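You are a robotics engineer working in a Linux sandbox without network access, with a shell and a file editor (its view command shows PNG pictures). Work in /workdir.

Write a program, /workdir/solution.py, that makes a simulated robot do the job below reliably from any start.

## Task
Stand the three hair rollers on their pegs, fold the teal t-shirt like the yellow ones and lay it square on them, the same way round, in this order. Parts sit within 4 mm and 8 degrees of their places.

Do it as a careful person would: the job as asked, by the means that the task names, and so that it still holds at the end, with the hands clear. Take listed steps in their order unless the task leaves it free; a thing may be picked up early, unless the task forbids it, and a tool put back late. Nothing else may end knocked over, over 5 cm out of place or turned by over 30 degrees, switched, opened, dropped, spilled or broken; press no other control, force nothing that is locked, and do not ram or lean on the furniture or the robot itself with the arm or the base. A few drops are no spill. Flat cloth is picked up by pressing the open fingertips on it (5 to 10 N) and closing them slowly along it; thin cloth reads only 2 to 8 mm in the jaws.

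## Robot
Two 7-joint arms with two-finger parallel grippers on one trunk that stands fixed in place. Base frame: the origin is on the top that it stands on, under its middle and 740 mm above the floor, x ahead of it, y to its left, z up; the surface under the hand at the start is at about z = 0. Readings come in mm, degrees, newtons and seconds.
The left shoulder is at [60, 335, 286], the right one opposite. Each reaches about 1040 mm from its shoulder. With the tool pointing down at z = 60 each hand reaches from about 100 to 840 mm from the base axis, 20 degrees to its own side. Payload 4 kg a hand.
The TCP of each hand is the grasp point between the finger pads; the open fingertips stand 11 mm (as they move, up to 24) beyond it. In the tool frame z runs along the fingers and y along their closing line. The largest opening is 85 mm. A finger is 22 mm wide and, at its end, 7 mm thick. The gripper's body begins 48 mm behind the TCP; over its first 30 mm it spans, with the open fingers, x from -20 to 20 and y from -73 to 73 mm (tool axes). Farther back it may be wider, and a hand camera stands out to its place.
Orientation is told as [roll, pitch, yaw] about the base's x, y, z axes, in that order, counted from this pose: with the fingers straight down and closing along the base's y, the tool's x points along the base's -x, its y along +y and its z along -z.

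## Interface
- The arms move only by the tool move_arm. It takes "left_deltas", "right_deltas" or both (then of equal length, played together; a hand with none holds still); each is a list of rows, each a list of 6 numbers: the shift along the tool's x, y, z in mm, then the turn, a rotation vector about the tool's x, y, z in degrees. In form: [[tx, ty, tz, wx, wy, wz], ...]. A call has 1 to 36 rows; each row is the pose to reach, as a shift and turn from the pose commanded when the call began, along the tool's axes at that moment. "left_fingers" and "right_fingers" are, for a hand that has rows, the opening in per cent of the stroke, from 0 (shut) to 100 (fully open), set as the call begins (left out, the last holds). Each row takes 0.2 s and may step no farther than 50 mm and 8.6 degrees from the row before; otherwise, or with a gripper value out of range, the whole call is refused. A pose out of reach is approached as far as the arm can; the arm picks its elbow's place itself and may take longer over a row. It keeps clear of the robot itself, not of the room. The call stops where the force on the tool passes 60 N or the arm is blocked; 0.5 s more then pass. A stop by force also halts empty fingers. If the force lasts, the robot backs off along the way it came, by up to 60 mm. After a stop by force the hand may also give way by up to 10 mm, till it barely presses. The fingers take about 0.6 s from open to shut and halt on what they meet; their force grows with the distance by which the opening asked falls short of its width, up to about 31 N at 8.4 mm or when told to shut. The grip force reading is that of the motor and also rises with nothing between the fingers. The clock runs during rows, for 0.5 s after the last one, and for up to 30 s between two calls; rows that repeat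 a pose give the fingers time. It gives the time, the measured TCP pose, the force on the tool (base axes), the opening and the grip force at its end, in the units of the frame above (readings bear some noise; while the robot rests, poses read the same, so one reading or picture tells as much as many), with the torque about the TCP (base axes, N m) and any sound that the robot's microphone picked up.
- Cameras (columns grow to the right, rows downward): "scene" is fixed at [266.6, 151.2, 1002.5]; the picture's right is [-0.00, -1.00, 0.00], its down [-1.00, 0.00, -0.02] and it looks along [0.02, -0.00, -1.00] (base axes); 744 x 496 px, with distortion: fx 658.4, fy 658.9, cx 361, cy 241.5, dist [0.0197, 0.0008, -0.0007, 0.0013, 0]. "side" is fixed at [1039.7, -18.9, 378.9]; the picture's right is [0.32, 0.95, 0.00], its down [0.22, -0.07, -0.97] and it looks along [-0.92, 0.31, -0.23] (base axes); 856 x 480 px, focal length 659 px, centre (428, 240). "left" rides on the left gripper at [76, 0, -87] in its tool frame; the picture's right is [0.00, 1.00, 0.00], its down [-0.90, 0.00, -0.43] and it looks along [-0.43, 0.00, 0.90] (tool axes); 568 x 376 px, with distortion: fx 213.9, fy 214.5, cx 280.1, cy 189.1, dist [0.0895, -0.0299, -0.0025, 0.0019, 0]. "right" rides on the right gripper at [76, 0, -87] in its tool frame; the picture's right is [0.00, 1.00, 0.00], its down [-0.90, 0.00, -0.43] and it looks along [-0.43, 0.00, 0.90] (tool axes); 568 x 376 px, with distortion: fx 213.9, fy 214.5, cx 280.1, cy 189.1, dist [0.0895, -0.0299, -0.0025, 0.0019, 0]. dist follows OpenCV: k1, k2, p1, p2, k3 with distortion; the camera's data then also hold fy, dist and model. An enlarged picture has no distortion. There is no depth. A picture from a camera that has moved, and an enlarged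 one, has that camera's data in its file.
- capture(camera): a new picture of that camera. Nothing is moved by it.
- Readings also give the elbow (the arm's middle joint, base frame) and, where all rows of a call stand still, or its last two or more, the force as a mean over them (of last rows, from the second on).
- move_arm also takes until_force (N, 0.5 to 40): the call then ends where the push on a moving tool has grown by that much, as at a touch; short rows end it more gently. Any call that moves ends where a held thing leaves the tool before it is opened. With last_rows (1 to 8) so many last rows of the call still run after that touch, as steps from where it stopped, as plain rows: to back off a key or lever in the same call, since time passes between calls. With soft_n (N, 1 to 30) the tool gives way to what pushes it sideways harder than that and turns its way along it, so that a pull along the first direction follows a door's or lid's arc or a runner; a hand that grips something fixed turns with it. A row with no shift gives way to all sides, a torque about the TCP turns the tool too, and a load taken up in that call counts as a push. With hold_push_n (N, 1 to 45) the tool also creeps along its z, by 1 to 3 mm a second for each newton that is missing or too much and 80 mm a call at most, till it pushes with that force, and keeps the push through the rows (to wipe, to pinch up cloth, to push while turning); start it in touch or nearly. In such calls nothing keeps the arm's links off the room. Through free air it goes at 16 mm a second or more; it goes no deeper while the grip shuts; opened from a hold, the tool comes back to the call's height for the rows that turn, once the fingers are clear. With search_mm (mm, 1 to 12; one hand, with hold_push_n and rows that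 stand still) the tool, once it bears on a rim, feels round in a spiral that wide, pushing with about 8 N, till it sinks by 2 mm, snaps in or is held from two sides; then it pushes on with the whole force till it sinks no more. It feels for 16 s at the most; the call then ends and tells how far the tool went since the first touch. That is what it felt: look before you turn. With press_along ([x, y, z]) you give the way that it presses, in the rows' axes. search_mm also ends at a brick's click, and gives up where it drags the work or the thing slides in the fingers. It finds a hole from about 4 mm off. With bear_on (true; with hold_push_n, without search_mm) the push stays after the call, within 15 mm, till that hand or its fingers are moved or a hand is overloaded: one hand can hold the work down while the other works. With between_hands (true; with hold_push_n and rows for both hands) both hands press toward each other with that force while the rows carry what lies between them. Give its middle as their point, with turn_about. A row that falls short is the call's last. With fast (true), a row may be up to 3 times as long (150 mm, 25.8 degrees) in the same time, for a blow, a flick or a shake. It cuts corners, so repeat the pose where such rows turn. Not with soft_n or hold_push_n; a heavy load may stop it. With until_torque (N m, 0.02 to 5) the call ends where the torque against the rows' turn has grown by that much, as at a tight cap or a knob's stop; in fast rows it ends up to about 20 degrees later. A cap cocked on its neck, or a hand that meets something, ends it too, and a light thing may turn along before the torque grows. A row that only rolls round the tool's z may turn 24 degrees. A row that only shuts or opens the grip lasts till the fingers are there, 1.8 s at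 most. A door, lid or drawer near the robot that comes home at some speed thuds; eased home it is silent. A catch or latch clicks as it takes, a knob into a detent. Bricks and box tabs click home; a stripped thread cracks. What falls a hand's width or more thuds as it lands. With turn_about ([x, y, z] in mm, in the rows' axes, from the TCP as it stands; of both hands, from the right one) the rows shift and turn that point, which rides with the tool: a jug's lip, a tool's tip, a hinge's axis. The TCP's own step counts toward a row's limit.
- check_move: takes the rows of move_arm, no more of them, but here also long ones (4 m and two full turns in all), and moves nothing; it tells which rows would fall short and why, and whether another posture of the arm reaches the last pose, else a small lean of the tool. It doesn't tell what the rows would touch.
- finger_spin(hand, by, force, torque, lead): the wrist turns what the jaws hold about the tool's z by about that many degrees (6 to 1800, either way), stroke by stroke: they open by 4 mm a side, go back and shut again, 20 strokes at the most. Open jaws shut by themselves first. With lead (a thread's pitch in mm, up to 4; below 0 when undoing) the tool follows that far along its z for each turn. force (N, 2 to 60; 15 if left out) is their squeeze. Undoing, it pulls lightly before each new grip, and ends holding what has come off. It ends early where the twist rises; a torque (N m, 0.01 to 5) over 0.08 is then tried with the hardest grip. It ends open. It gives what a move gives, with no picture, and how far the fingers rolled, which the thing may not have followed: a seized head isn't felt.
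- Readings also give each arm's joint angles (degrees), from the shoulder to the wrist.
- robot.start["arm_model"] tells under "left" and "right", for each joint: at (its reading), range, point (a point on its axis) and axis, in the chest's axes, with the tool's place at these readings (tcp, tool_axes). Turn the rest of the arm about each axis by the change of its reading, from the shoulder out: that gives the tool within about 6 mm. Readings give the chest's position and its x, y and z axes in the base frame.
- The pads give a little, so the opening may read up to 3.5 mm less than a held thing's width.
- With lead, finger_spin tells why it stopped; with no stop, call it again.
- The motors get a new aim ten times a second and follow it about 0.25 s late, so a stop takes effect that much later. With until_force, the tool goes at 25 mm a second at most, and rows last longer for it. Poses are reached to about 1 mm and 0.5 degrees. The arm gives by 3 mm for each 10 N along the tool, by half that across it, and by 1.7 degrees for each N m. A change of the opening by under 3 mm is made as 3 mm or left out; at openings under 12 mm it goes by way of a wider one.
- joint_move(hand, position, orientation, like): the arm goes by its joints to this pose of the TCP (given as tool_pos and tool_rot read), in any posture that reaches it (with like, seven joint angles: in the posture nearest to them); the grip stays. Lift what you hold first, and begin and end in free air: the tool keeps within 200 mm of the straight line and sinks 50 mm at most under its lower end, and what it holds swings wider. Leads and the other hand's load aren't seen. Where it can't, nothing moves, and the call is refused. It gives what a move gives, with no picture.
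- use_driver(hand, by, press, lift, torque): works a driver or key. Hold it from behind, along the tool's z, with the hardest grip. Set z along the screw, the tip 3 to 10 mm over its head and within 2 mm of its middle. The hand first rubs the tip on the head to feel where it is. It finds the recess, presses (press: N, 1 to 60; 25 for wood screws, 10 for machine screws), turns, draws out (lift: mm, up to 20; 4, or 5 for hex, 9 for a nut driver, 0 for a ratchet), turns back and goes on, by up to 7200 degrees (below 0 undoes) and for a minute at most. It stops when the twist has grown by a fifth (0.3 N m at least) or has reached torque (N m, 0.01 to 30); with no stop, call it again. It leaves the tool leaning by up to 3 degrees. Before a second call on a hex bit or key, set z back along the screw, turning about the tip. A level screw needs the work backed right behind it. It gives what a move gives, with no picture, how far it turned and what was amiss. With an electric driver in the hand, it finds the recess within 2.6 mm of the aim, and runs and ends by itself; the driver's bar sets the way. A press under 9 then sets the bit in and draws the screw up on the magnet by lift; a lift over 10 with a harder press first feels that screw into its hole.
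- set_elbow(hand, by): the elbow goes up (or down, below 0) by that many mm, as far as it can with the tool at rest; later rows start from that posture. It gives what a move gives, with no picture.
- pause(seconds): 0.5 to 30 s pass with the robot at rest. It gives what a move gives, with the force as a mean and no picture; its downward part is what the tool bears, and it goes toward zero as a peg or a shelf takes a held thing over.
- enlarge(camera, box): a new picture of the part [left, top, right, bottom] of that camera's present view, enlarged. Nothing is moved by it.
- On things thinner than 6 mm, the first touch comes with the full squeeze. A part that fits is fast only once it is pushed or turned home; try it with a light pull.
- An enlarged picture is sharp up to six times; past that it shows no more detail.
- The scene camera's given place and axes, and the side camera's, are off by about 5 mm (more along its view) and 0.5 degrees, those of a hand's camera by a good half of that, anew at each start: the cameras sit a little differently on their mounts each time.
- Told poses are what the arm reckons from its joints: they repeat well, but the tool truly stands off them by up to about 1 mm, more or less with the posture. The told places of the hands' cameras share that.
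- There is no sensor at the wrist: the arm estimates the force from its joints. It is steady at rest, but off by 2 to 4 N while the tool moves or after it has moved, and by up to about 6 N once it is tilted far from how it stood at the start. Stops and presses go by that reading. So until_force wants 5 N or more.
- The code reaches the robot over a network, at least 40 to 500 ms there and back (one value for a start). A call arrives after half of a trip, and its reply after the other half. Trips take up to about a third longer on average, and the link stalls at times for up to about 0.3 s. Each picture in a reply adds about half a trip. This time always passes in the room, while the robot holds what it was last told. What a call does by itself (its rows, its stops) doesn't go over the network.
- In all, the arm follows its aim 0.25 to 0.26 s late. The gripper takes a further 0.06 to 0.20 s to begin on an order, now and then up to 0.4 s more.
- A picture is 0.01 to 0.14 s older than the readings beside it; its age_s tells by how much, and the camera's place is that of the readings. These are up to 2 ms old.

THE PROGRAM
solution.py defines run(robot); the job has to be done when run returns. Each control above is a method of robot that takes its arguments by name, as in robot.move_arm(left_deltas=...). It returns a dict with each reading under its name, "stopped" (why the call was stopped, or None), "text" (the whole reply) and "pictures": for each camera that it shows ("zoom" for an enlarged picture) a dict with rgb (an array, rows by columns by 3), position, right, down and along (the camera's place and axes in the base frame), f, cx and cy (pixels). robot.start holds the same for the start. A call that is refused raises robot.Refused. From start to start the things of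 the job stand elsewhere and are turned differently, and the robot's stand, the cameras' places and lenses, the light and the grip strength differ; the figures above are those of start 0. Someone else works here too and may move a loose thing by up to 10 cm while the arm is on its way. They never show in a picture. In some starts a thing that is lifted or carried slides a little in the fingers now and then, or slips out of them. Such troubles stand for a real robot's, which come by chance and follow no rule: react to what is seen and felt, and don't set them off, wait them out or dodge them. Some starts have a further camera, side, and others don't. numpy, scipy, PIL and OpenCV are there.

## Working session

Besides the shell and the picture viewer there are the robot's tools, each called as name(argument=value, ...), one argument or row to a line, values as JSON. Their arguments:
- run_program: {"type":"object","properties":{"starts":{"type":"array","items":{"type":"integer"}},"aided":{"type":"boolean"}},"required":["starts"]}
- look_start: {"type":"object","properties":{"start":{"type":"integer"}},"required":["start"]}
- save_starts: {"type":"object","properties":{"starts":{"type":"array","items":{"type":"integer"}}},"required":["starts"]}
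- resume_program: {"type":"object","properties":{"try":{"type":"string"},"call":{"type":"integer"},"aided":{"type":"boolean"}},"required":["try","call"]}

Start 0 reads:
time: 0.0
left_tool_pos: [463.0, 489.6, 282.3]
left_tool_rot: [0.0, 0.2, 0.0]
left_contact_force: [0.0, 0.0, 0.0]
left_torque: [0.0, 0.0, 0.0]
left_grip_width: 85.3
left_grasp_force: 0.1
left_joint angles: [3.6, 20.2, 35.7, 89.6, -12.0, 74.2, -146.3]
left_elbow: [209.0, 327.1, 678.9]
right_tool_pos: [374.7, 33.0, 357.9]
right_tool_rot: [0.0, 0.0, 0.0]
right_contact_force: [0.0, 0.0, 0.0]
right_torque: [0.0, 0.0, 0.0]
right_grip_width: 85.3
right_grasp_force: 0.1
right_joint angles: [49.1, 23.3, 0.4, 67.6, -0.2, 89.1, 131.2]
right_elbow: [172.9, -208.0, 672.1]
chest position: [0.0, -0.1, 285.7]
chest axes: [[1.0, -0.0002, 0.0], [0.0002, 1.0, 0.0], [0.0, 0.0, 1.0]]
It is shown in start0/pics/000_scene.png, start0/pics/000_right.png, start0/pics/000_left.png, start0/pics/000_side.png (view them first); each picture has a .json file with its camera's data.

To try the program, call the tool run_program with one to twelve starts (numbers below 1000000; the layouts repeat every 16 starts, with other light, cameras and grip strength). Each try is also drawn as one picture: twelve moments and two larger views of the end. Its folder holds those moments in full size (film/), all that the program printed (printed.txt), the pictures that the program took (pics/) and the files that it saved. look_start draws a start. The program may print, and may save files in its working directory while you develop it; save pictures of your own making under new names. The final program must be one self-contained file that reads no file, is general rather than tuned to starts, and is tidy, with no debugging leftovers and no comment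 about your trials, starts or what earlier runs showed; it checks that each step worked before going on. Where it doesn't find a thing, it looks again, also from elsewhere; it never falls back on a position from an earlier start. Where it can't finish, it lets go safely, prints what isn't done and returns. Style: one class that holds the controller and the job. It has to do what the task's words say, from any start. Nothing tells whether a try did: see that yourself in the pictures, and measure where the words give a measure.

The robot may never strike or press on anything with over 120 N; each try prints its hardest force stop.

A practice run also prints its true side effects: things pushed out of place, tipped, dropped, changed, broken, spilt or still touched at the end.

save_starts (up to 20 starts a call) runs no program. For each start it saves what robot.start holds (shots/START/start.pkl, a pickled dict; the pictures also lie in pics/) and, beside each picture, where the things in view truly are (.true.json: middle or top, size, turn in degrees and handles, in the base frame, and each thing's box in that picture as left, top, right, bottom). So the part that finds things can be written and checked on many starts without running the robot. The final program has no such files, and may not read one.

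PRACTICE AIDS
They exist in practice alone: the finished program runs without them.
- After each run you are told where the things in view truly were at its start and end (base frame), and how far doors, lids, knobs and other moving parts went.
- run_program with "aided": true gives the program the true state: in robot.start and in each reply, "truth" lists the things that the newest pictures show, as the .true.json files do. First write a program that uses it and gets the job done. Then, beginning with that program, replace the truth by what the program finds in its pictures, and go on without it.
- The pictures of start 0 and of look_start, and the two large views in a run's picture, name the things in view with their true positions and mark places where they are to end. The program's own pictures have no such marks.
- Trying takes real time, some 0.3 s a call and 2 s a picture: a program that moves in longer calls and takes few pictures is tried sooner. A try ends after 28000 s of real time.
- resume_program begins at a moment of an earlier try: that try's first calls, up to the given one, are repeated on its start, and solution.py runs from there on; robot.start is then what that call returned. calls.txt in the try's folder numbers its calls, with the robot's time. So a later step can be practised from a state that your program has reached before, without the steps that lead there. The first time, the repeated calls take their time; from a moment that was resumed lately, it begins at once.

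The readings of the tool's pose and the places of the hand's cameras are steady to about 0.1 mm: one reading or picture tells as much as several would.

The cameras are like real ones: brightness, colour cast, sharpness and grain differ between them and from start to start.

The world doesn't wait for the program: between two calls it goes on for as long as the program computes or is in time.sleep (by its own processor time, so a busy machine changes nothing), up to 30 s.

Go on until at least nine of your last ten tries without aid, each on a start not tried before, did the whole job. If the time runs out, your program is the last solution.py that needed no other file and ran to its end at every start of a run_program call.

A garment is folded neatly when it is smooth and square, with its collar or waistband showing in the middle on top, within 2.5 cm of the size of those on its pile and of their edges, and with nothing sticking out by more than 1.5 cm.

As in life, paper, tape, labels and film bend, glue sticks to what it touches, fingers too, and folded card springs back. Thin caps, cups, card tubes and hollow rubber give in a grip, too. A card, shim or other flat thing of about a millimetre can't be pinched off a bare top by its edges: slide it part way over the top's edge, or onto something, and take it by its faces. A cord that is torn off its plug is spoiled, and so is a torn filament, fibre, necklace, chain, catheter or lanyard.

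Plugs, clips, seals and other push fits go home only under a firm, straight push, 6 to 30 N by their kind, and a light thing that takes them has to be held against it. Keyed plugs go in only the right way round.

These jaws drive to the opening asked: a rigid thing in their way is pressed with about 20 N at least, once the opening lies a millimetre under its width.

```bash
cd /workdir && ls -laR . | head -50 && cat start0/pics/*.json | head -150; nproc; free -g
```

```text
.:
total 16
drwxr-xr-x  4 agent agent 4096 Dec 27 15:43 .
drwxr-xr-x 22 root  root  4096 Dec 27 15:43 ..
drwxr-xr-x  2 agent agent 4096 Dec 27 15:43 pics
drwxr-xr-x  3 agent agent 4096 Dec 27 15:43 start0

./pics:
total 8
drwxr-xr-x 2 agent agent 4096 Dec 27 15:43 .
drwxr-xr-x 4 agent agent 4096 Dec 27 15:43 ..

./start0:
total 12
drwxr-xr-x 3 agent agent 4096 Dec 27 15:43 .
drwxr-xr-x 4 agent agent 4096 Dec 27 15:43 ..
drwxr-xr-x 2 agent agent 4096 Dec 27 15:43 pics

./start0/pics:
total 1440
drwxr-xr-x 2 agent agent   4096 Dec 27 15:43 .
drwxr-xr-x 3 agent agent   4096 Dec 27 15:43 ..
-rw-r--r-- 1 agent agent    269 Jan  1  1970 000_left.json
-rw-r--r-- 1 agent agent 276167 Jan  1  1970 000_left.png
-rw-r--r-- 1 agent agent    271 Jan  1  1970 000_right.json
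-rw-r--r-- 1 agent agent 285359 Jan  1  1970 000_right.png
-rw-r--r-- 1 agent agent    274 Jan  1  1970 000_scene.json
-rw-r--r-- 1 agent agent 406670 Jan  1  1970 000_scene.png
-rw-r--r-- 1 agent agent    194 Jan  1  1970 000_side.json
-rw-r--r-- 1 agent agent 472864 Jan  1  1970 000_side.png
{"position": [386.8, 489.4, 368.5], "right": [-0.0015, 1.0, 0.0012], "down": [0.904, 0.0008, 0.4275], "along": [0.4275, 0.0018, -0.904], "f": 213.9, "cx": 280.1, "cy": 189.1, "fy": 214.5, "dist": [0.0895, -0.0299, -0.0025, 0.0019, 0], "model": "radial", "age_s": 0.036}{"position": [298.1, 33.4, 445.1], "right": [-0.0001, 1.0, 0.0012], "down": [0.9031, -0.0004, 0.4294], "along": [0.4294, 0.0012, -0.9031], "f": 213.9, "cx": 280.1, "cy": 189.1, "fy": 214.5, "dist": [0.0895, -0.0299, -0.0025, 0.0019, 0], "model": "radial", "age_s": 0.039}{"position": [266.6, 151.2, 1002.5], "right": [-0.0002, -1.0, 0.004], "down": [-0.9999, 0.0001, -0.0169], "along": [0.0169, -0.0041, -0.9998], "f": 658.4, "cx": 361.0, "cy": 241.5, "fy": 658.9, "dist": [0.0197, 0.0008, -0.0007, 0.0013, 0], "model": "radial", "age_s": 0.081}{"position": [1039.7, -18.9, 378.9], "right": [0.3177, 0.9482, 0.0], "down": [0.2153, -0.0721, -0.9739], "along": [-0.9234, 0.3094, -0.227], "f": 659.4, "cx": 428.0, "cy": 240.0, "age_s": 0.101}2
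               total        used        free      shared  buff/cache   available
Mem:               3           0           3           0           0           3
Swap:              0           0           0
```

View /workdir/start0/pics/000_scene.png

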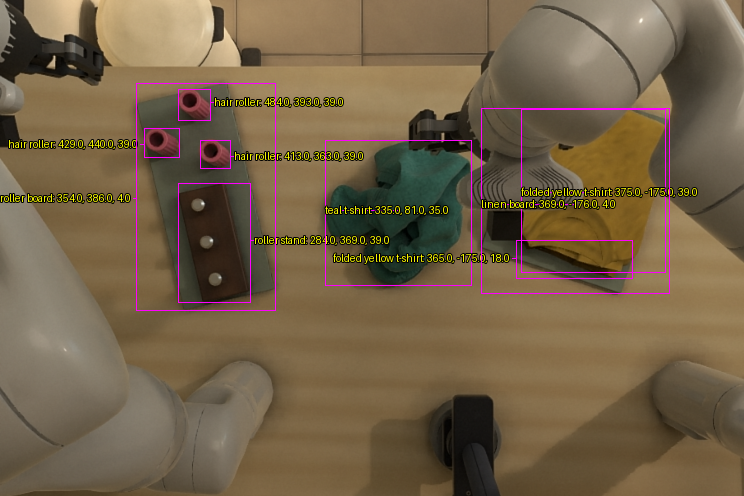

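View /workdir/start0/pics/000_right.png

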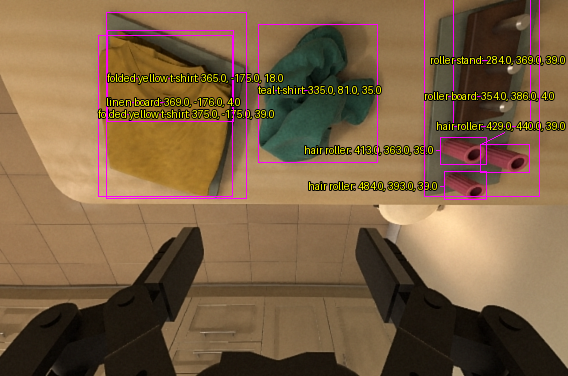

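View /workdir/start0/pics/000_left.png

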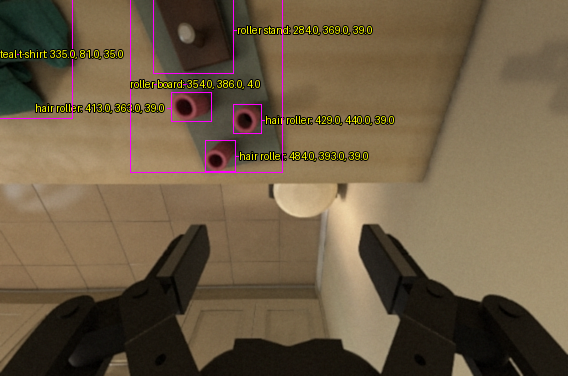

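View /workdir/start0/pics/000_side.png

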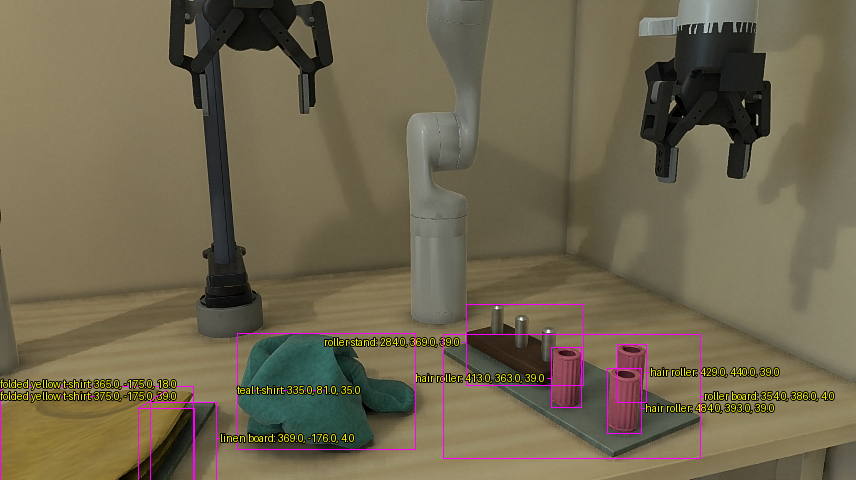

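save_starts(
  starts=[0,1,2,3,4,5,6,7,8,9,10,11,12,13,14,15],
)

```text
shots/0: start.pkl, pics/000_scene.true.json, pics/000_right.true.json, pics/000_left.true.json, pics/000_side.true.json
shots/1: start.pkl, pics/000_scene.true.json, pics/000_right.true.json, pics/000_left.true.json, pics/000_side.true.json
shots/2: start.pkl, pics/000_scene.true.json, pics/000_right.true.json, pics/000_left.true.json, pics/000_side.true.json
shots/3: start.pkl, pics/000_scene.true.json, pics/000_right.true.json, pics/000_left.true.json, pics/000_side.true.json
shots/4: start.pkl, pics/000_scene.true.json, pics/000_right.true.json, pics/000_left.true.json, pics/000_side.true.json
shots/5: start.pkl, pics/000_scene.true.json, pics/000_right.true.json, pics/000_left.true.json, pics/000_side.true.json
shots/6: start.pkl, pics/000_scene.true.json, pics/000_right.true.json, pics/000_left.true.json, pics/000_side.true.json
shots/7: start.pkl, pics/000_scene.true.json, pics/000_right.true.json, pics/000_left.true.json, pics/000_side.true.json
shots/8: start.pkl, pics/000_scene.true.json, pics/000_right.true.json, pics/000_left.true.json, pics/000_side.true.json
shots/9: start.pkl, pics/000_scene.true.json, pics/000_right.true.json, pics/000_left.true.json, pics/000_side.true.json
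shots/10: start.pkl, pics/000_scene.true.json, pics/000_right.true.json, pics/000_left.true.json, pics/000_side.true.json
shots/11: start.pkl, pics/000_scene.true.json, pics/000_right.true.json, pics/000_left.true.json, pics/000_side.true.json
shots/12: start.pkl, pics/000_scene.true.json, pics/000_right.true.json, pics/000_left.true.json, pics/000_side.true.json
shots/13: start.pkl, pics/000_scene.true.json, pics/000_right.true.json, pics/000_left.true.json, pics/000_side.true.json
shots/14: start.pkl, pics/000_scene.true.json, pics/000_right.true.json, pics/000_left.true.json, pics/000_side.true.json
shots/15: start.pkl, pics/000_scene.true.json, pics/000_right.true.json, pics/000_left.true.json, pics/000_side.true.json
```

```bash
cd /workdir && cat shots/0/pics/000_scene.true.json; echo; python3 -c "
import pickle
d=pickle.load(open('shots/0/start.pkl','rb'))
for k,v in d.items():
    if k=='pictures':
        for c,p in v.items(): print(c,{a:(b if a!='rgb' else b.shape) for a,b in p.items()})
    else: print(k,v)
"
python3 -c "
import cv2,numpy as np
for n,rng in enumerate([range(0,6),range(6,12),range(12,16)]):
    ims=[cv2.imread(f'shots/{i}/pics/000_scene.png') for i in rng]
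    while len(ims)<6: ims.append(ims[0]*0)
    cv2.imwrite(f'/tmp/m{n}.png',np.vstack([np.hstack(ims[i:i+2]) for i in (0,2,4)]))
"; python3 -V; pip list 2>/dev/null; which gcc g++ cc
```

```text
{"time_s": 0.0, "things": [{"name": "roller stand", "centre": [284.0, 369.0, 39.0], "size": [70.0, 165.0, 62.0], "yaw": 103.0, "tilt": 0, "foot_top_z": [8.0, 70.0], "box": [178, 183, 250, 302]}, {"name": "hair roller", "centre": [413.0, 363.0, 39.0], "size": [30.0, 28.0, 62.0], "yaw": 103.0, "tilt": 0, "foot_top_z": [8.0, 70.0], "box": [200, 140, 230, 168]}, {"name": "hair roller", "centre": [429.0, 440.0, 39.0], "size": [30.0, 28.0, 62.0], "yaw": 103.0, "tilt": 0, "foot_top_z": [8.0, 70.0], "box": [144, 128, 179, 157]}, {"name": "hair roller", "centre": [484.0, 393.0, 39.0], "size": [30.0, 28.0, 62.0], "yaw": 103.0, "tilt": 0, "foot_top_z": [8.0, 70.0], "box": [178, 89, 210, 120]}, {"name": "teal t-shirt", "centre": [335.0, 81.0, 35.0], "corners": [[432.0, 79.0, 34.0], [318.0, 204.0, 5.0], [221.0, 111.0, 3.0], [387.0, -4.0, 61.0]], "top_z": 104.0, "own_corners": [[360.0, 21.0, 1.0], [313.0, 72.0, 1.0], [347.0, 187.0, 2.0], [375.0, 105.0, 1.0]], "lies_open": 0.17, "neck": [356.0, 96.0, 78.0], "box": [325, 140, 471, 285]}, {"name": "roller board", "centre": [354.0, 386.0, 4.0], "size": [140.0, 320.0, 8.0], "yaw": 103.0, "tilt": 0, "foot_top_z": [0.0, 8.0], "box": [136, 83, 275, 310]}, {"name": "folded yellow t-shirt", "centre": [375.0, -175.0, 39.0], "size": [215.0, 244.0, 21.0], "yaw": 73.0, "tilt": 0, "foot_top_z": [29.0, 49.0], "box": [521, 109, 665, 272]}, {"name": "folded yellow t-shirt", "centre": [365.0, -175.0, 18.0], "size": [215.0, 244.0, 21.0], "yaw": 70.0, "tilt": 0, "foot_top_z": [6.0, 30.0], "box": [516, 240, 632, 278]}, {"name": "linen board", "centre": [369.0, -176.0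, 4.0], "size": [220.0, 270.0, 8.0], "yaw": 72.0, "tilt": 0, "foot_top_z": [0.0, 8.0], "box": [481, 108, 669, 293]}]}
stopped None
text time: 0.0
left_tool_pos: [463.0, 489.6, 282.3]
left_tool_rot: [0.0, 0.2, 0.0]
left_contact_force: [0.0, 0.0, 0.0]
left_torque: [0.0, 0.0, 0.0]
left_grip_width: 85.3
left_grasp_force: 0.1
left_joint angles: [3.6, 20.2, 35.7, 89.6, -12.0, 74.2, -146.3]
left_elbow: [209.0, 327.1, 678.9]
right_tool_pos: [374.7, 33.0, 357.9]
right_tool_rot: [0.0, 0.0, 0.0]
right_contact_force: [0.0, 0.0, 0.0]
right_torque: [0.0, 0.0, 0.0]
right_grip_width: 85.3
right_grasp_force: 0.1
right_joint angles: [49.1, 23.3, 0.4, 67.6, -0.2, 89.1, 131.2]
right_elbow: [172.9, -208.0, 672.1]
chest position: [0.0, -0.1, 285.7]
chest axes: [[1.0, -0.0002, 0.0], [0.0002, 1.0, 0.0], [0.0, 0.0, 1.0]]
time 0.0
left_tool_pos [463.0, 489.6, 282.3]
left_tool_rot [0.0, 0.2, 0.0]
left_contact_force [0.0, 0.0, 0.0]
left_torque [0.0, 0.0, 0.0]
left_grip_width 85.3
left_grasp_force 0.1
left_joint angles [3.6, 20.2, 35.7, 89.6, -12.0, 74.2, -146.3]
left_elbow [209.0, 327.1, 678.9]
right_tool_pos [374.7, 33.0, 357.9]
right_tool_rot [0.0, 0.0, 0.0]
right_contact_force [0.0, 0.0, 0.0]
right_torque [0.0, 0.0, 0.0]
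right_grip_width 85.3
right_grasp_force 0.1
right_joint angles [49.1, 23.3, 0.4, 67.6, -0.2, 89.1, 131.2]
right_elbow [172.9, -208.0, 672.1]
chest position [0.0, -0.1, 285.7]
chest axes [[1.0, -0.0002, 0.0], [0.0002, 1.0, 0.0], [0.0, 0.0, 1.0]]
scene {'position': array([ 266.6,  151.2, 1002.5]), 'right': array([-2.e-04, -1.e+00,  4.e-03]), 'down': array([-9.999e-01,  1.000e-04, -1.690e-02]), 'along': array([ 0.0169, -0.0041, -0.9998]), 'f': 658.4, 'cx': 361.0, 'cy': 241.5, 'fy': 658.9, 'dist': array([ 0.0197,  0.0008, -0.0007,  0.0013,  0.    ]), 'model': 'radial', 'age_s': 0.081, 'rgb': (496, 744, 3)}
right {'position': array([298.1,  33.4, 445.1]), 'right': array([-1.0e-04,  1.0e+00,  1.2e-03]), 'down': array([ 9.031e-01, -4.000e-04,  4.294e-01]), 'along': array([ 0.4294,  0.0012, -0.9031]), 'f': 213.9, 'cx': 280.1, 'cy': 189.1, 'fy': 214.5, 'dist': array([ 0.0895, -0.0299, -0.0025,  0.0019,  0.    ]), 'model': 'radial', 'age_s': 0.039, 'rgb': (376, 568, 3)}
left {'position': array([386.8, 489.4, 368.5]), 'right': array([-0.0015,  1.    ,  0.0012]), 'down': array([9.040e-01, 8.000e-04, 4.275e-01]), 'along': array([ 0.4275,  0.0018, -0.904 ]), 'f': 213.9, 'cx': 280.1, 'cy': 189.1, 'fy': 214.5, 'dist': array([ 0.0895, -0.0299, -0.0025,  0.0019,  0.    ]), 'model': 'radial', 'age_s': 0.036, 'rgb': (376, 568, 3)}
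side {'position': array([1039.7,  -18.9,  378.9]), 'right': array([0.3177, 0.9482, 0.    ]), 'down': array([ 0.2153, -0.0721, -0.9739]), 'along': array([-0.9234,  0.3094, -0.227 ]), 'f': 659.4, 'cx': 428.0, 'cy': 240.0, 'age_s': 0.101, 'rgb': (480, 856, 3)}
arm_model {'left': {'at': [3.61, 20.22, 35.71, 89.64, -12.0, 74.16, -146.3], 'range': [[-175.0, 175.0], [-126.0, 126.0], [-175.0, 175.0], [2.0, 145.0], [-175.0, 175.0], [-117.0, 117.0], [-175.0, 175.0]], 'point': [[60.0, 330.0, -128.3], [60.3, 335.4, 0.0], [133.3, 337.2, 197.4], [209.0, 327.2, 393.6], [378.8, 433.2, 335.0], [463.6, 489.7, 305.9], [463.2, 489.6, 138.5]], 'axis': [[0.0, 0.0, -1.0], [0.0629, 0.998, 0.0], [0.3449, -0.0217, 0.9384], [-0.4955, 0.8449, 0.2017], [0.7993, 0.5344, -0.2748], [-0.5554, 0.8316, 0.0019], [-0.0027, 0.0005, -1.0]], 'slides': [False, False, False, False, False, False, False], 'tcp': [462.8, 489.7, -3.6], 'tool_axes': [[-1.0, -0.0007, 0.0027], [-0.0007, 1.0, 0.0005], [-0.0027, 0.0005, -1.0]]}, 'right': {'at': [49.15, 23.25, 0.38, 67.64, -0.19, 89.12, 131.19], 'range': [[-175.0, 175.0], [-126.0, 126.0], [-175.0, 175.0], [2.0, 145.0], [-175.0, 175.0], [-117.0, 117.0], [-175.0, 175.0]], 'point': [[60.0, -330.0, -128.3], [64.1, -333.5, 0.0], [123.2, -274.9, 193.3], [172.7, -207.8, 386.6], [305.2, -46.9, 383.3], [374.9, 32.9, 381.7], [374.7, 33.1, 214.2]], 'axis': [[0.0, 0.0, 1.0], [-0.7564, 0.6541, 0.0], [-0.2582, -0.2986, -0.9188], [-0.7523, 0.6588, -0.0026], [-0.6587, -0.7522, 0.0156], [-0.7523, 0.6588, 0.0007], [0.0006, -0.0003, 1.0]], 'slides': [False, False, False, False, False, False, False], 'tcp': [374.6, 33.2, 72.2], 'tool_axes': [[-1.0, 0.0003, 0.0006], [0.0003, 1.0, 0.0003], [-0.0006, 0.0003, -1.0]]}}
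Python 3.13.15which: no gcc in (/usr/local/sbin:/usr/local/bin:/usr/sbin:/usr/bin:/sbin:/bin)
which: no g++ in (/usr/local/sbin:/usr/local/bin:/usr/sbin:/usr/bin:/sbin:/bin)
which: no cc in (/usr/local/sbin:/usr/local/bin:/usr/sbin:/usr/bin:/sbin:/bin)
```

View /tmp/m0.png

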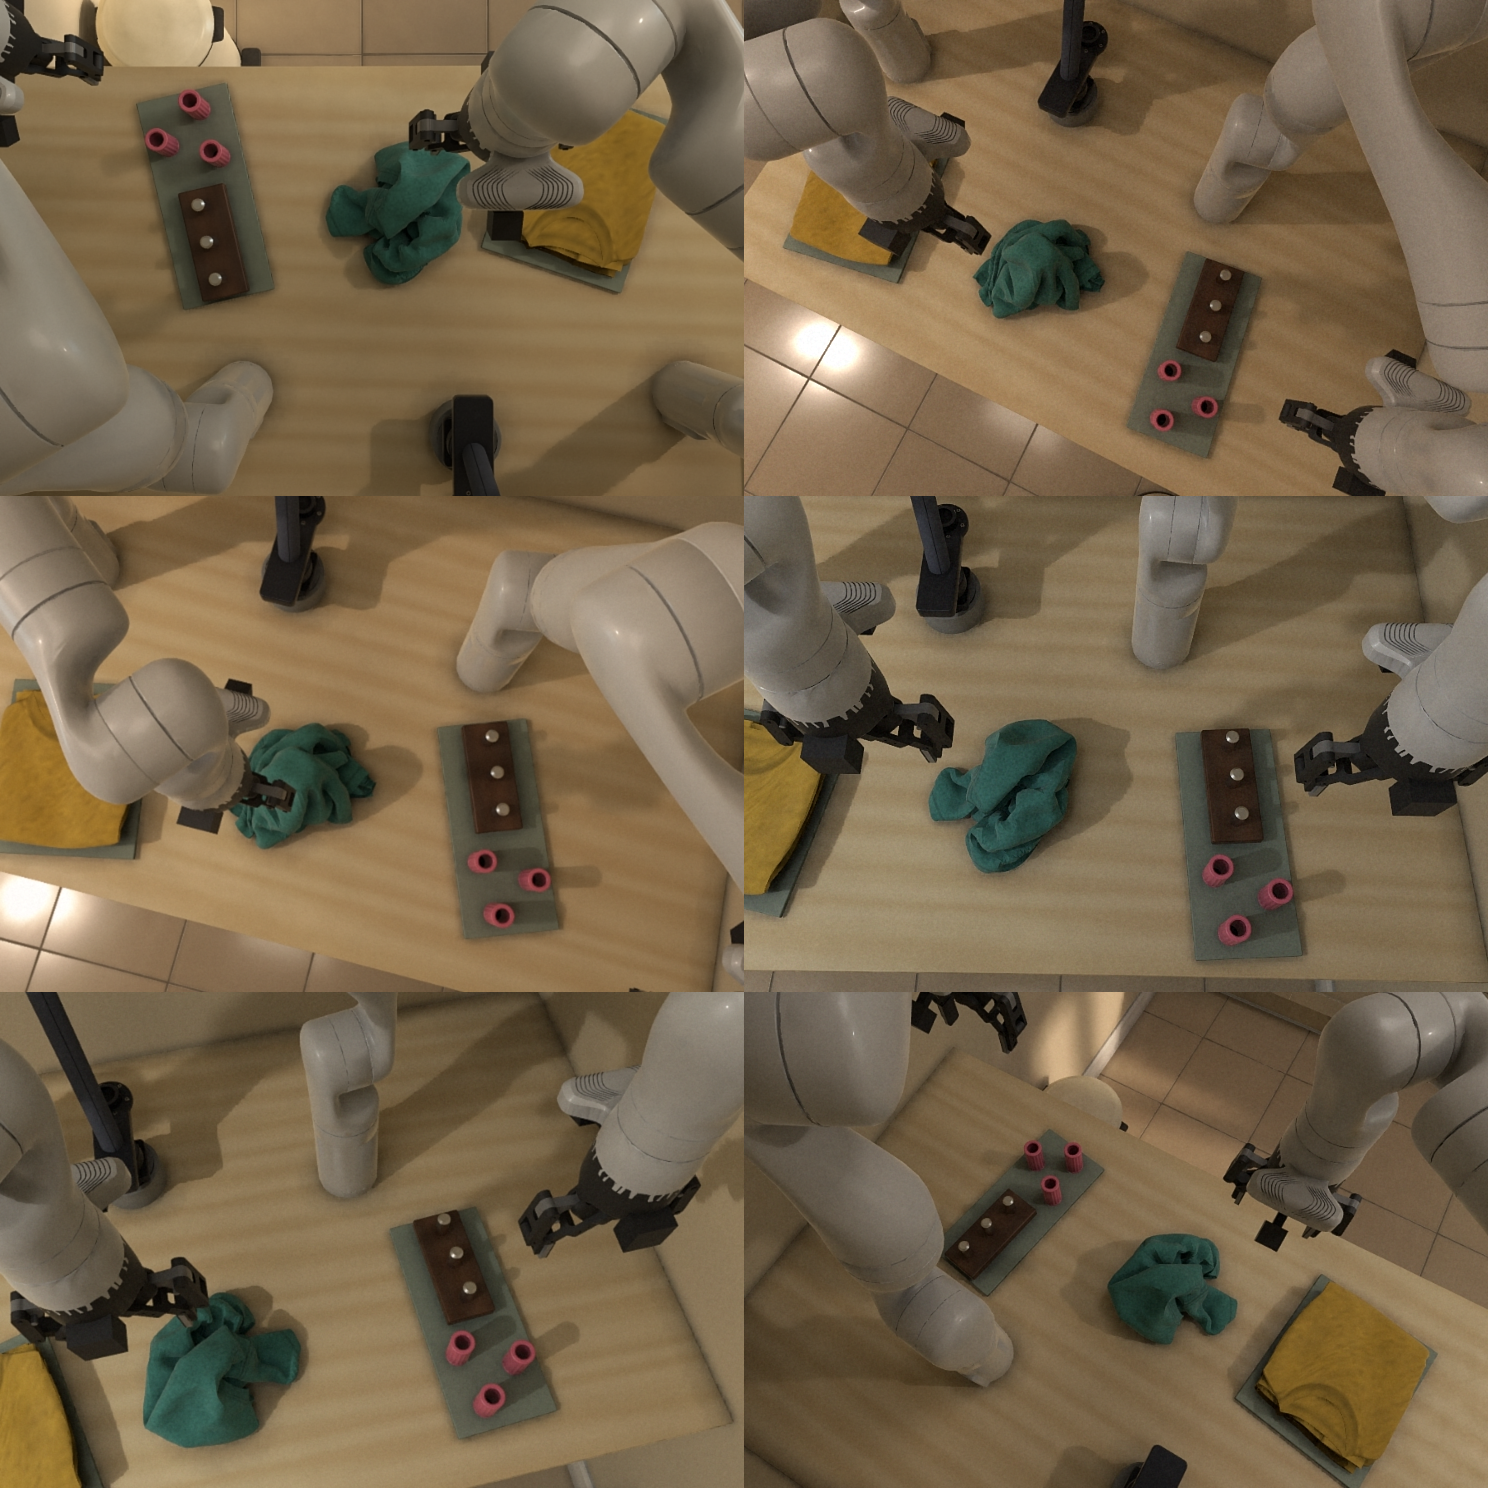

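View /tmp/m1.png

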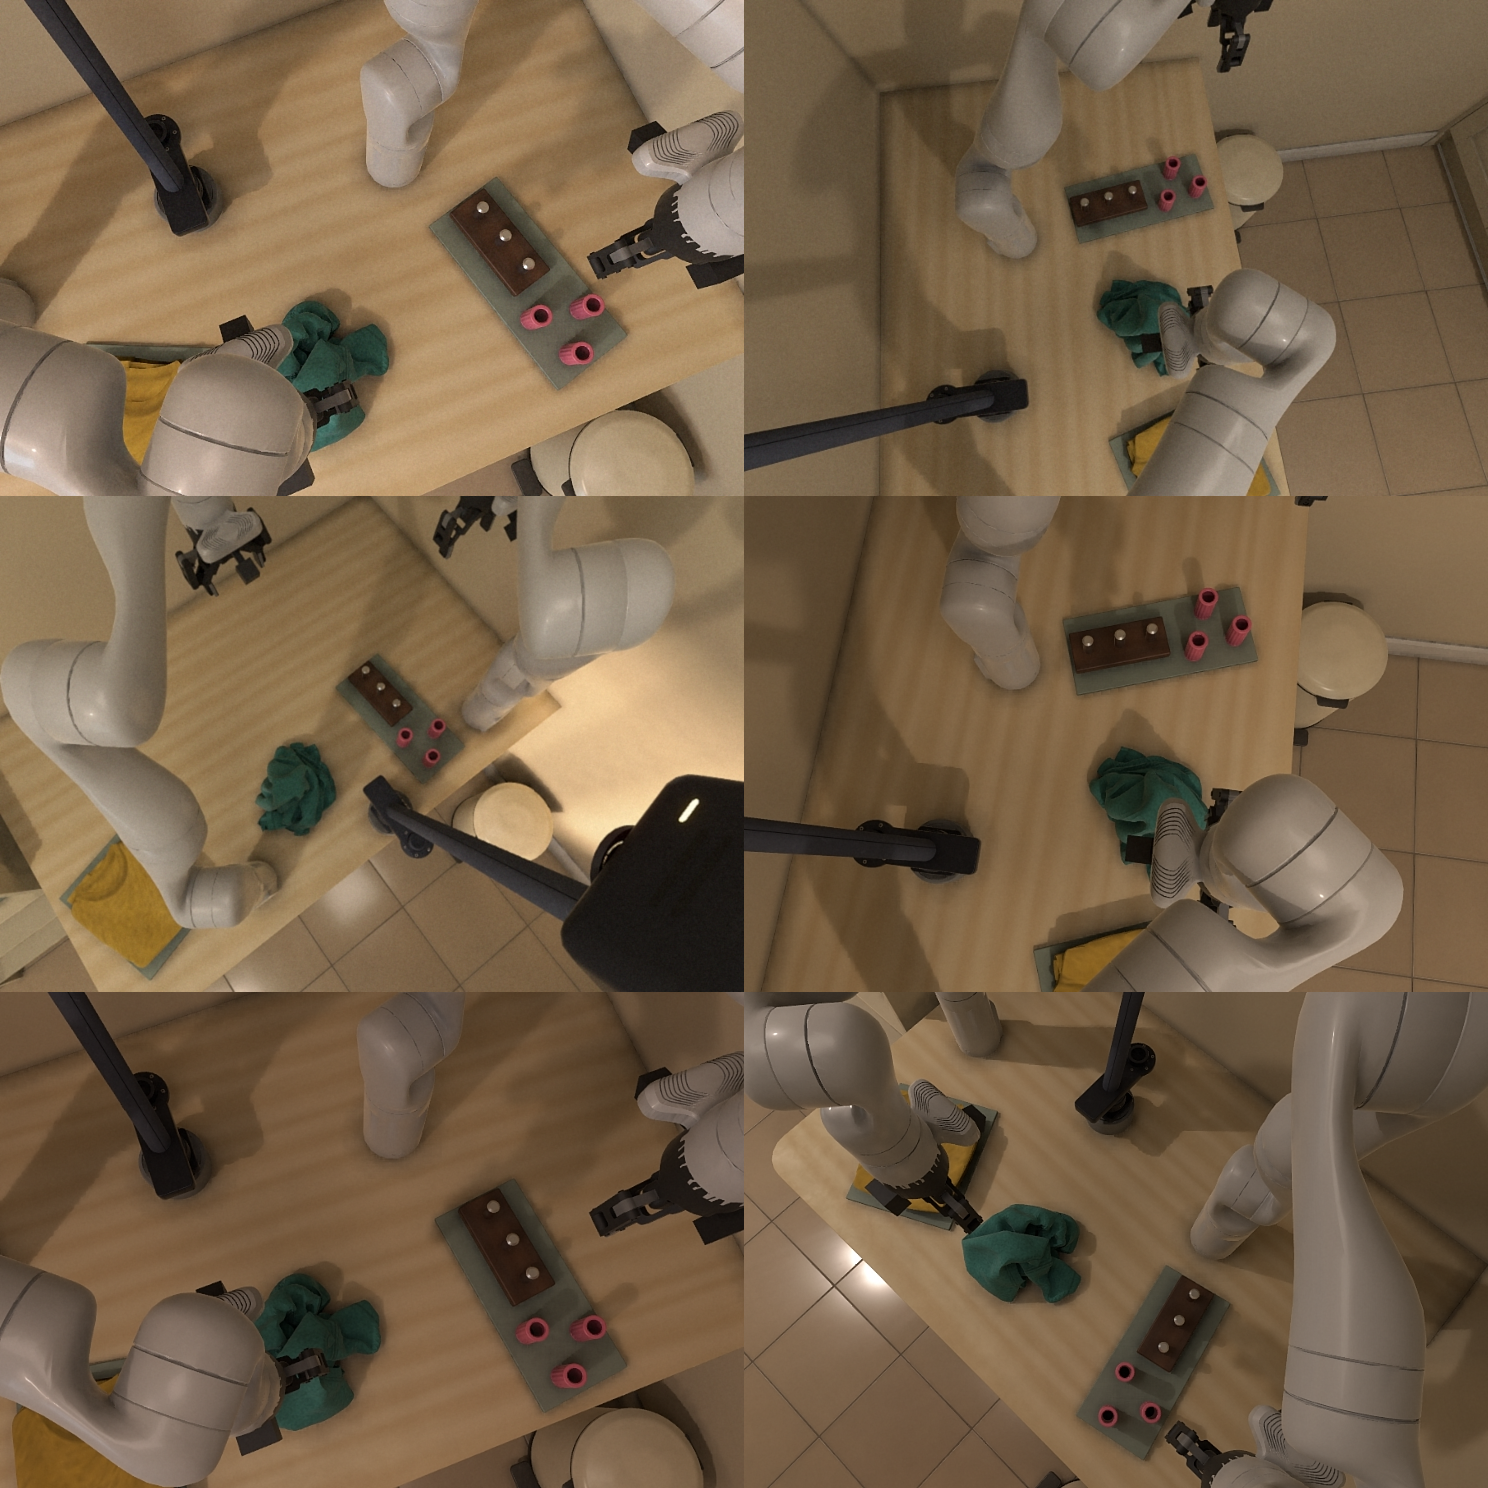

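View /tmp/m2.png

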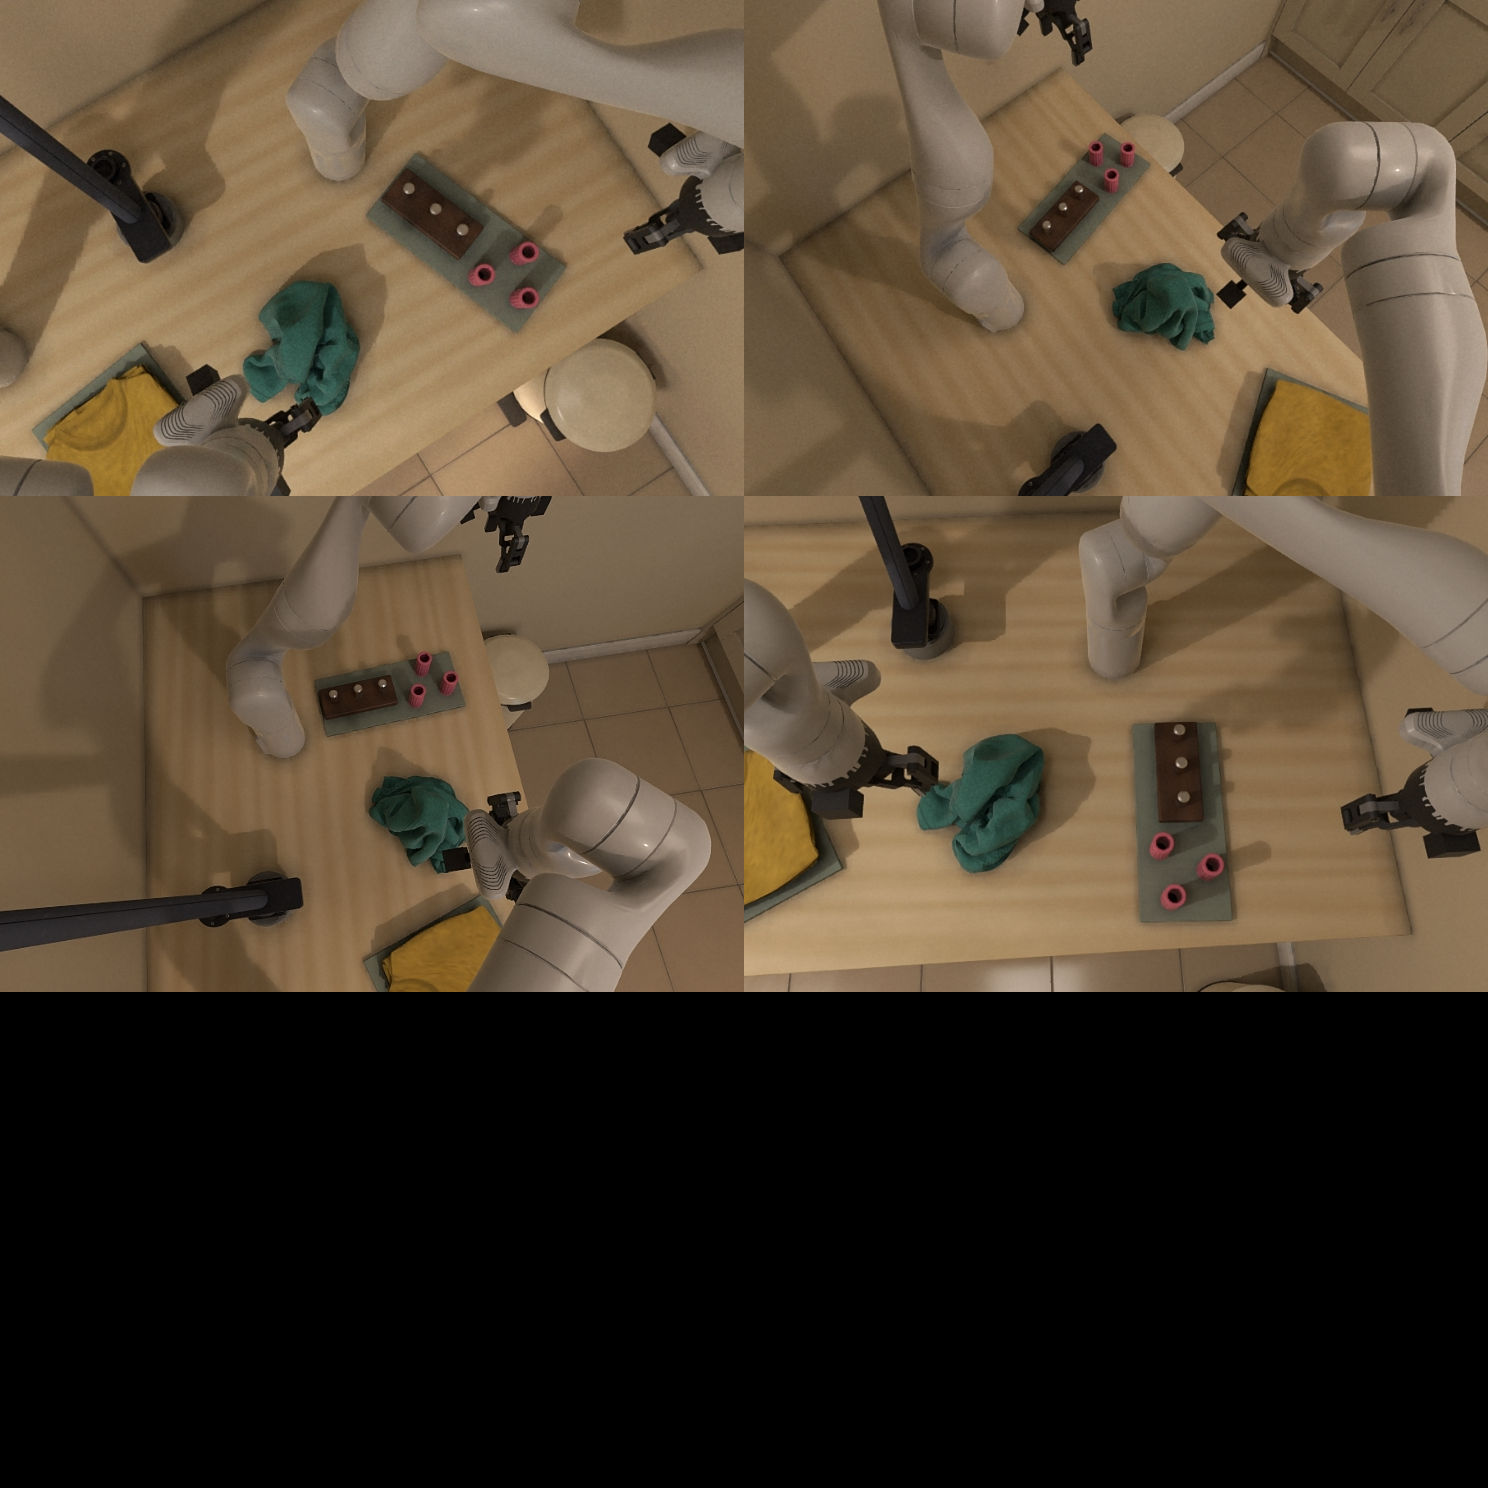

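```bash
cd /workdir && cat > /tmp/t.py <<'E'
import json,pickle,glob
for i in range(16):
    th={}
    for c in ('scene','left','right','side'):
        try: t=json.load(open(f'shots/{i}/pics/000_{c}.true.json'))['things']
        except: continue
        for x in t: th[(x['name'],tuple(x['centre']))]=x
    d=pickle.load(open(f'shots/{i}/start.pkl','rb'))
    print('==',i,d['left_tool_pos'],d['left_tool_rot'],d['right_tool_pos'],d['right_tool_rot'],'cam',d['pictures']['scene']['position'],round(d['pictures']['scene']['f']),round(d['pictures']['left']['f']),d['pictures']['left']['rgb'].shape, d['arm_model']['left']['point'][1])
    print('  ',' | '.join(f"{x['name'].split()[-2][:3]}{x['name'].split()[-1][:3]} {[int(v) for v in x['centre']]} {x.get('yaw','')}" for x in sorted(th.values(),key=lambda x:x['name'])))
E
python3 /tmp/t.py
```

```text
== 0 [463.0, 489.6, 282.3] [0.0, 0.2, 0.0] [374.7, 33.0, 357.9] [0.0, 0.0, 0.0] cam [ 266.6  151.2 1002.5] 658 214 (376, 568, 3) [60.3, 335.4, 0.0]
   yelt-s [375, -175, 39] 73.0 | yelt-s [365, -175, 18] 70.0 | hairol [413, 363, 39] 103.0 | hairol [429, 440, 39] 103.0 | hairol [484, 393, 39] 103.0 | linboa [369, -176, 4] 72.0 | rolboa [354, 386, 4] 103.0 | rolsta [284, 369, 39] 103.0 | teat-s [335, 81, 35] 
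== 1 [391.2, 544.6, 302.4] [0.1, 0.0, 0.0] [374.9, 31.6, 362.5] [0.0, -0.1, 0.1] cam [455.3 288.7 997.1] 571 214 (376, 568, 3) [59.0, 335.3, 0.0]
   yelt-s [334, -246, 39] 99.0 | yelt-s [322, -259, 18] 97.0 | hairol [383, 367, 39] 95.0 | hairol [410, 441, 39] 95.0 | hairol [458, 387, 39] 95.0 | rolboa [328, 398, 4] 95.0 | rolsta [256, 392, 39] 95.0 | teat-s [318, 93, 36] 
== 2 [480.7, 565.3, 315.4] [0.0, 0.0, 0.0] [371.6, 56.3, 292.2] [0.1, 0.1, 0.0] cam [ 429.8  217.3 1042.5] 682 214 (376, 568, 3) [59.2, 335.3, 0.0]
   yelt-s [380, -248, 39] 102.0 | yelt-s [370, -261, 18] 100.0 | hairol [366, 383, 39] 110.0 | hairol [373, 461, 39] 110.0 | hairol [433, 421, 39] 110.0 | linboa [376, -252, 4] 101.0 | rolboa [305, 398, 4] 110.0 | rolsta [238, 374, 39] 110.0 | teat-s [318, 93, 36] 
== 3 [399.4, 483.4, 344.6] [0.0, 0.0, 0.0] [374.5, 40.1, 350.1] [0.1, 0.1, -0.1] cam [595.6 245.9 952.6] 682 214 (376, 568, 3) [60.6, 335.3, 0.0]
   yelt-s [337, -259, 39] 79.0 | hairol [423, 396, 39] 93.0 | hairol [452, 468, 39] 93.0 | hairol [498, 413, 39] 93.0 | rolboa [369, 427, 4] 93.0 | rolsta [297, 423, 39] 93.0 | teat-s [309, 119, 35] 
== 4 [376.5, 501.4, 343.8] [0.0, 0.0, 0.0] [369.0, 71.9, 348.2] [0.1, 0.0, 0.0] cam [595.7 229.1 942.3] 682 214 (376, 568, 3) [59.3, 335.3, 0.0]
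   yelt-s [370, -210, 39] 107.0 | yelt-s [361, -223, 18] 105.0 | hairol [383, 413, 39] 93.0 | hairol [413, 486, 39] 93.0 | hairol [458, 430, 39] 93.0 | linboa [366, -214, 4] 106.0 | rolboa [330, 446, 4] 93.0 | rolsta [258, 442, 39] 93.0 | teat-s [335, 81, 35] 
== 5 [397.3, 484.7, 353.2] [-0.1, -0.1, 0.0] [374.8, 36.9, 307.7] [0.0, 0.0, -0.1] cam [ 32.9  84.6 949.1] 555 214 (376, 568, 3) [60.5, 335.4, 0.0]
   yelt-s [323, -187, 39] 82.0 | yelt-s [314, -183, 18] 80.0 | hairol [357, 382, 39] 80.0 | hairol [402, 446, 39] 80.0 | hairol [434, 382, 39] 80.0 | linboa [318, -189, 4] 81.0 | rolboa [312, 425, 4] 80.0 | rolsta [241, 437, 39] 80.0 | teat-s [309, 119, 35] 
== 6 [352.5, 463.5, 357.8] [0.0, 0.0, 0.0] [371.2, 62.6, 344.7] [0.2, 0.0, 0.0] cam [ 365.6  150.  1004.4] 636 214 (376, 568, 3) [58.8, 335.2, 0.0]
   yelt-s [323, -186, 39] 67.0 | yelt-s [313, -190, 18] 64.0 | hairol [381, 422, 39] 104.0 | hairol [396, 499, 39] 104.0 | hairol [452, 453, 39] 104.0 | linboa [317, -187, 4] 66.0 | rolboa [322, 444, 4] 104.0 | rolsta [252, 426, 39] 104.0 | teat-s [335, 81, 35] 
== 7 [486.2, 537.2, 322.7] [-0.1, 0.0, 0.0] [372.4, 53.0, 282.0] [0.1, 0.1, -0.1] cam [ 236.1   34.3 1004. ] 454 214 (376, 568, 3) [60.3, 335.4, 0.0]
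   yelt-s [377, -179, 39] 108.0 | yelt-s [367, -192, 18] 105.0 | hairol [404, 364, 39] 98.0 | hairol [427, 439, 39] 98.0 | hairol [477, 388, 39] 98.0 | linboa [372, -183, 4] 106.0 | rolboa [348, 392, 4] 98.0 | rolsta [276, 382, 39] 98.0 | teat-s [326, 107, 36] 
== 8 [460.2, 0.5, 377.1] [0.1, 0.0, 0.1] [286.1, -360.0, 369.6] [0.0, 0.0, 0.0] cam [ -20.5  107.5 1013.9] 434 214 (376, 568, 3) [63.2, 334.3, 0.0]
   hairol [115, -130, 39] -86.0 | hairol [87, -203, 39] -86.0 | hairol [40, -148, 39] -86.0 | rolboa [169, -162, 4] -86.0 | rolsta [241, -157, 39] -86.0 | teat-s [174, 143, 36] 
== 9 [448.3, 524.3, 335.6] [0.0, 0.0, 0.0] [374.9, 31.1, 331.5] [0.0, 0.0, 0.0] cam [ 263.8   16.8 1005.6] 595 214 (376, 568, 3) [59.9, 335.4, 0.0]
   yelt-s [333, -184, 39] 112.0 | yelt-s [325, -195, 18] 109.0 | hairol [368, 387, 39] 108.0 | hairol [377, 465, 39] 108.0 | hairol [436, 424, 39] 108.0 | linboa [329, -189, 4] 111.0 | rolboa [307, 404, 4] 108.0 | rolsta [239, 382, 39] 108.0 | teat-s [326, 107, 36] 
== 10 [351.2, 462.9, 365.2] [0.0, 0.0, -0.1] [373.5, 44.8, 288.3] [0.1, 0.0, 0.0] cam [ 412.9  134.4 1000.4] 674 214 (376, 568, 3) [58.5, 335.1, 0.0]
   yelt-s [379, -227, 39] 81.0 | yelt-s [369, -222, 18] 78.0 | hairol [422, 395, 39] 97.0 | hairol [447, 469, 39] 97.0 | hairol [496, 417, 39] 97.0 | linboa [373, -228, 4] 80.0 | rolboa [367, 424, 4] 97.0 | rolsta [295, 416, 39] 97.0 | teat-s [335, 81, 35] 
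== 11 [388.2, 515.4, 333.3] [0.0, 0.0, 0.0] [373.6, 45.5, 333.7] [0.1, 0.0, -0.1] cam [398.9 351.6 984.6] 516 214 (376, 568, 3) [59.2, 335.3, 0.0]
   yelt-s [327, -210, 39] 116.0 | yelt-s [320, -219, 18] 114.0 | hairol [368, 371, 39] 101.0 | hairol [388, 447, 39] 101.0 | hairol [441, 397, 39] 101.0 | linboa [324, -215, 4] 115.0 | rolboa [311, 396, 4] 101.0 | rolsta [240, 382, 39] 101.0 | teat-s [335, 81, 35] 
== 12 [412.7, 599.4, 275.4] [0.0, 0.0, -0.1] [372.4, 52.3, 311.3] [0.1, 0.0, 0.0] cam [ 323.8  217.1 1025.3] 602 214 (376, 568, 3) [57.6, 334.8, 0.0]
   yelt-s [313, -204, 39] 99.0 | yelt-s [301, -216, 18] 96.0 | hairol [363, 417, 39] 110.0 | hairol [370, 495, 39] 110.0 | hairol [430, 455, 39] 110.0 | linboa [308, -208, 4] 98.0 | rolboa [302, 432, 4] 110.0 | rolsta [234, 408, 39] 110.0 | teat-s [309, 119, 35] 
== 13 [443.6, 560.8, 302.1] [0.0, 0.1, -0.1] [374.6, 31.6, 327.4] [-0.1, 0.1, -0.1] cam [ 94.2  24.  972.6] 458 214 (376, 568, 3) [59.2, 335.3, 0.0]
   yelt-s [329, -271, 39] 118.0 | yelt-s [322, -279, 18] 116.0 | hairol [420, 393, 39] 101.0 | hairol [439, 469, 39] 101.0 | hairol [493, 421, 39] 101.0 | linboa [325, -276, 4] 117.0 | rolboa [363, 418, 4] 101.0 | rolsta [292, 404, 39] 101.0 | teat-s [326, 107, 36] 
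== 14 [521.9, 546.1, 268.5] [0.0, 0.0, -0.1] [376.4, 1.6, 337.1] [0.1, 0.0, -0.2] cam [ 187.1  -18.8 1000.6] 470 214 (376, 568, 3) [59.9, 335.4, 0.0]
   yelt-s [330, -197, 39] 110.0 | yelt-s [321, -209, 18] 107.0 | hairol [362, 368, 39] 94.0 | hairol [390, 441, 39] 94.0 | hairol [437, 386, 39] 94.0 | linboa [325, -201, 4] 108.0 | rolboa [308, 399, 4] 94.0 | rolsta [236, 394, 39] 94.0 | teat-s [326, 107, 36] 
== 15 [435.7, 618.8, 295.8] [0.0, 0.0, -0.1] [373.8, 48.0, 340.4] [0.2, -0.1, -0.1] cam [ 563.2  278.  1008.6] 640 214 (376, 568, 3) [58.0, 335.0, 0.0]
   yelt-s [337, -268, 39] 118.0 | hairol [405, 379, 39] 88.0 | hairol [441, 448, 39] 88.0 | hairol [481, 389, 39] 88.0 | rolboa [354, 416, 4] 88.0 | rolsta [282, 418, 39] 88.0 | teat-s [309, 119, 35] 
```

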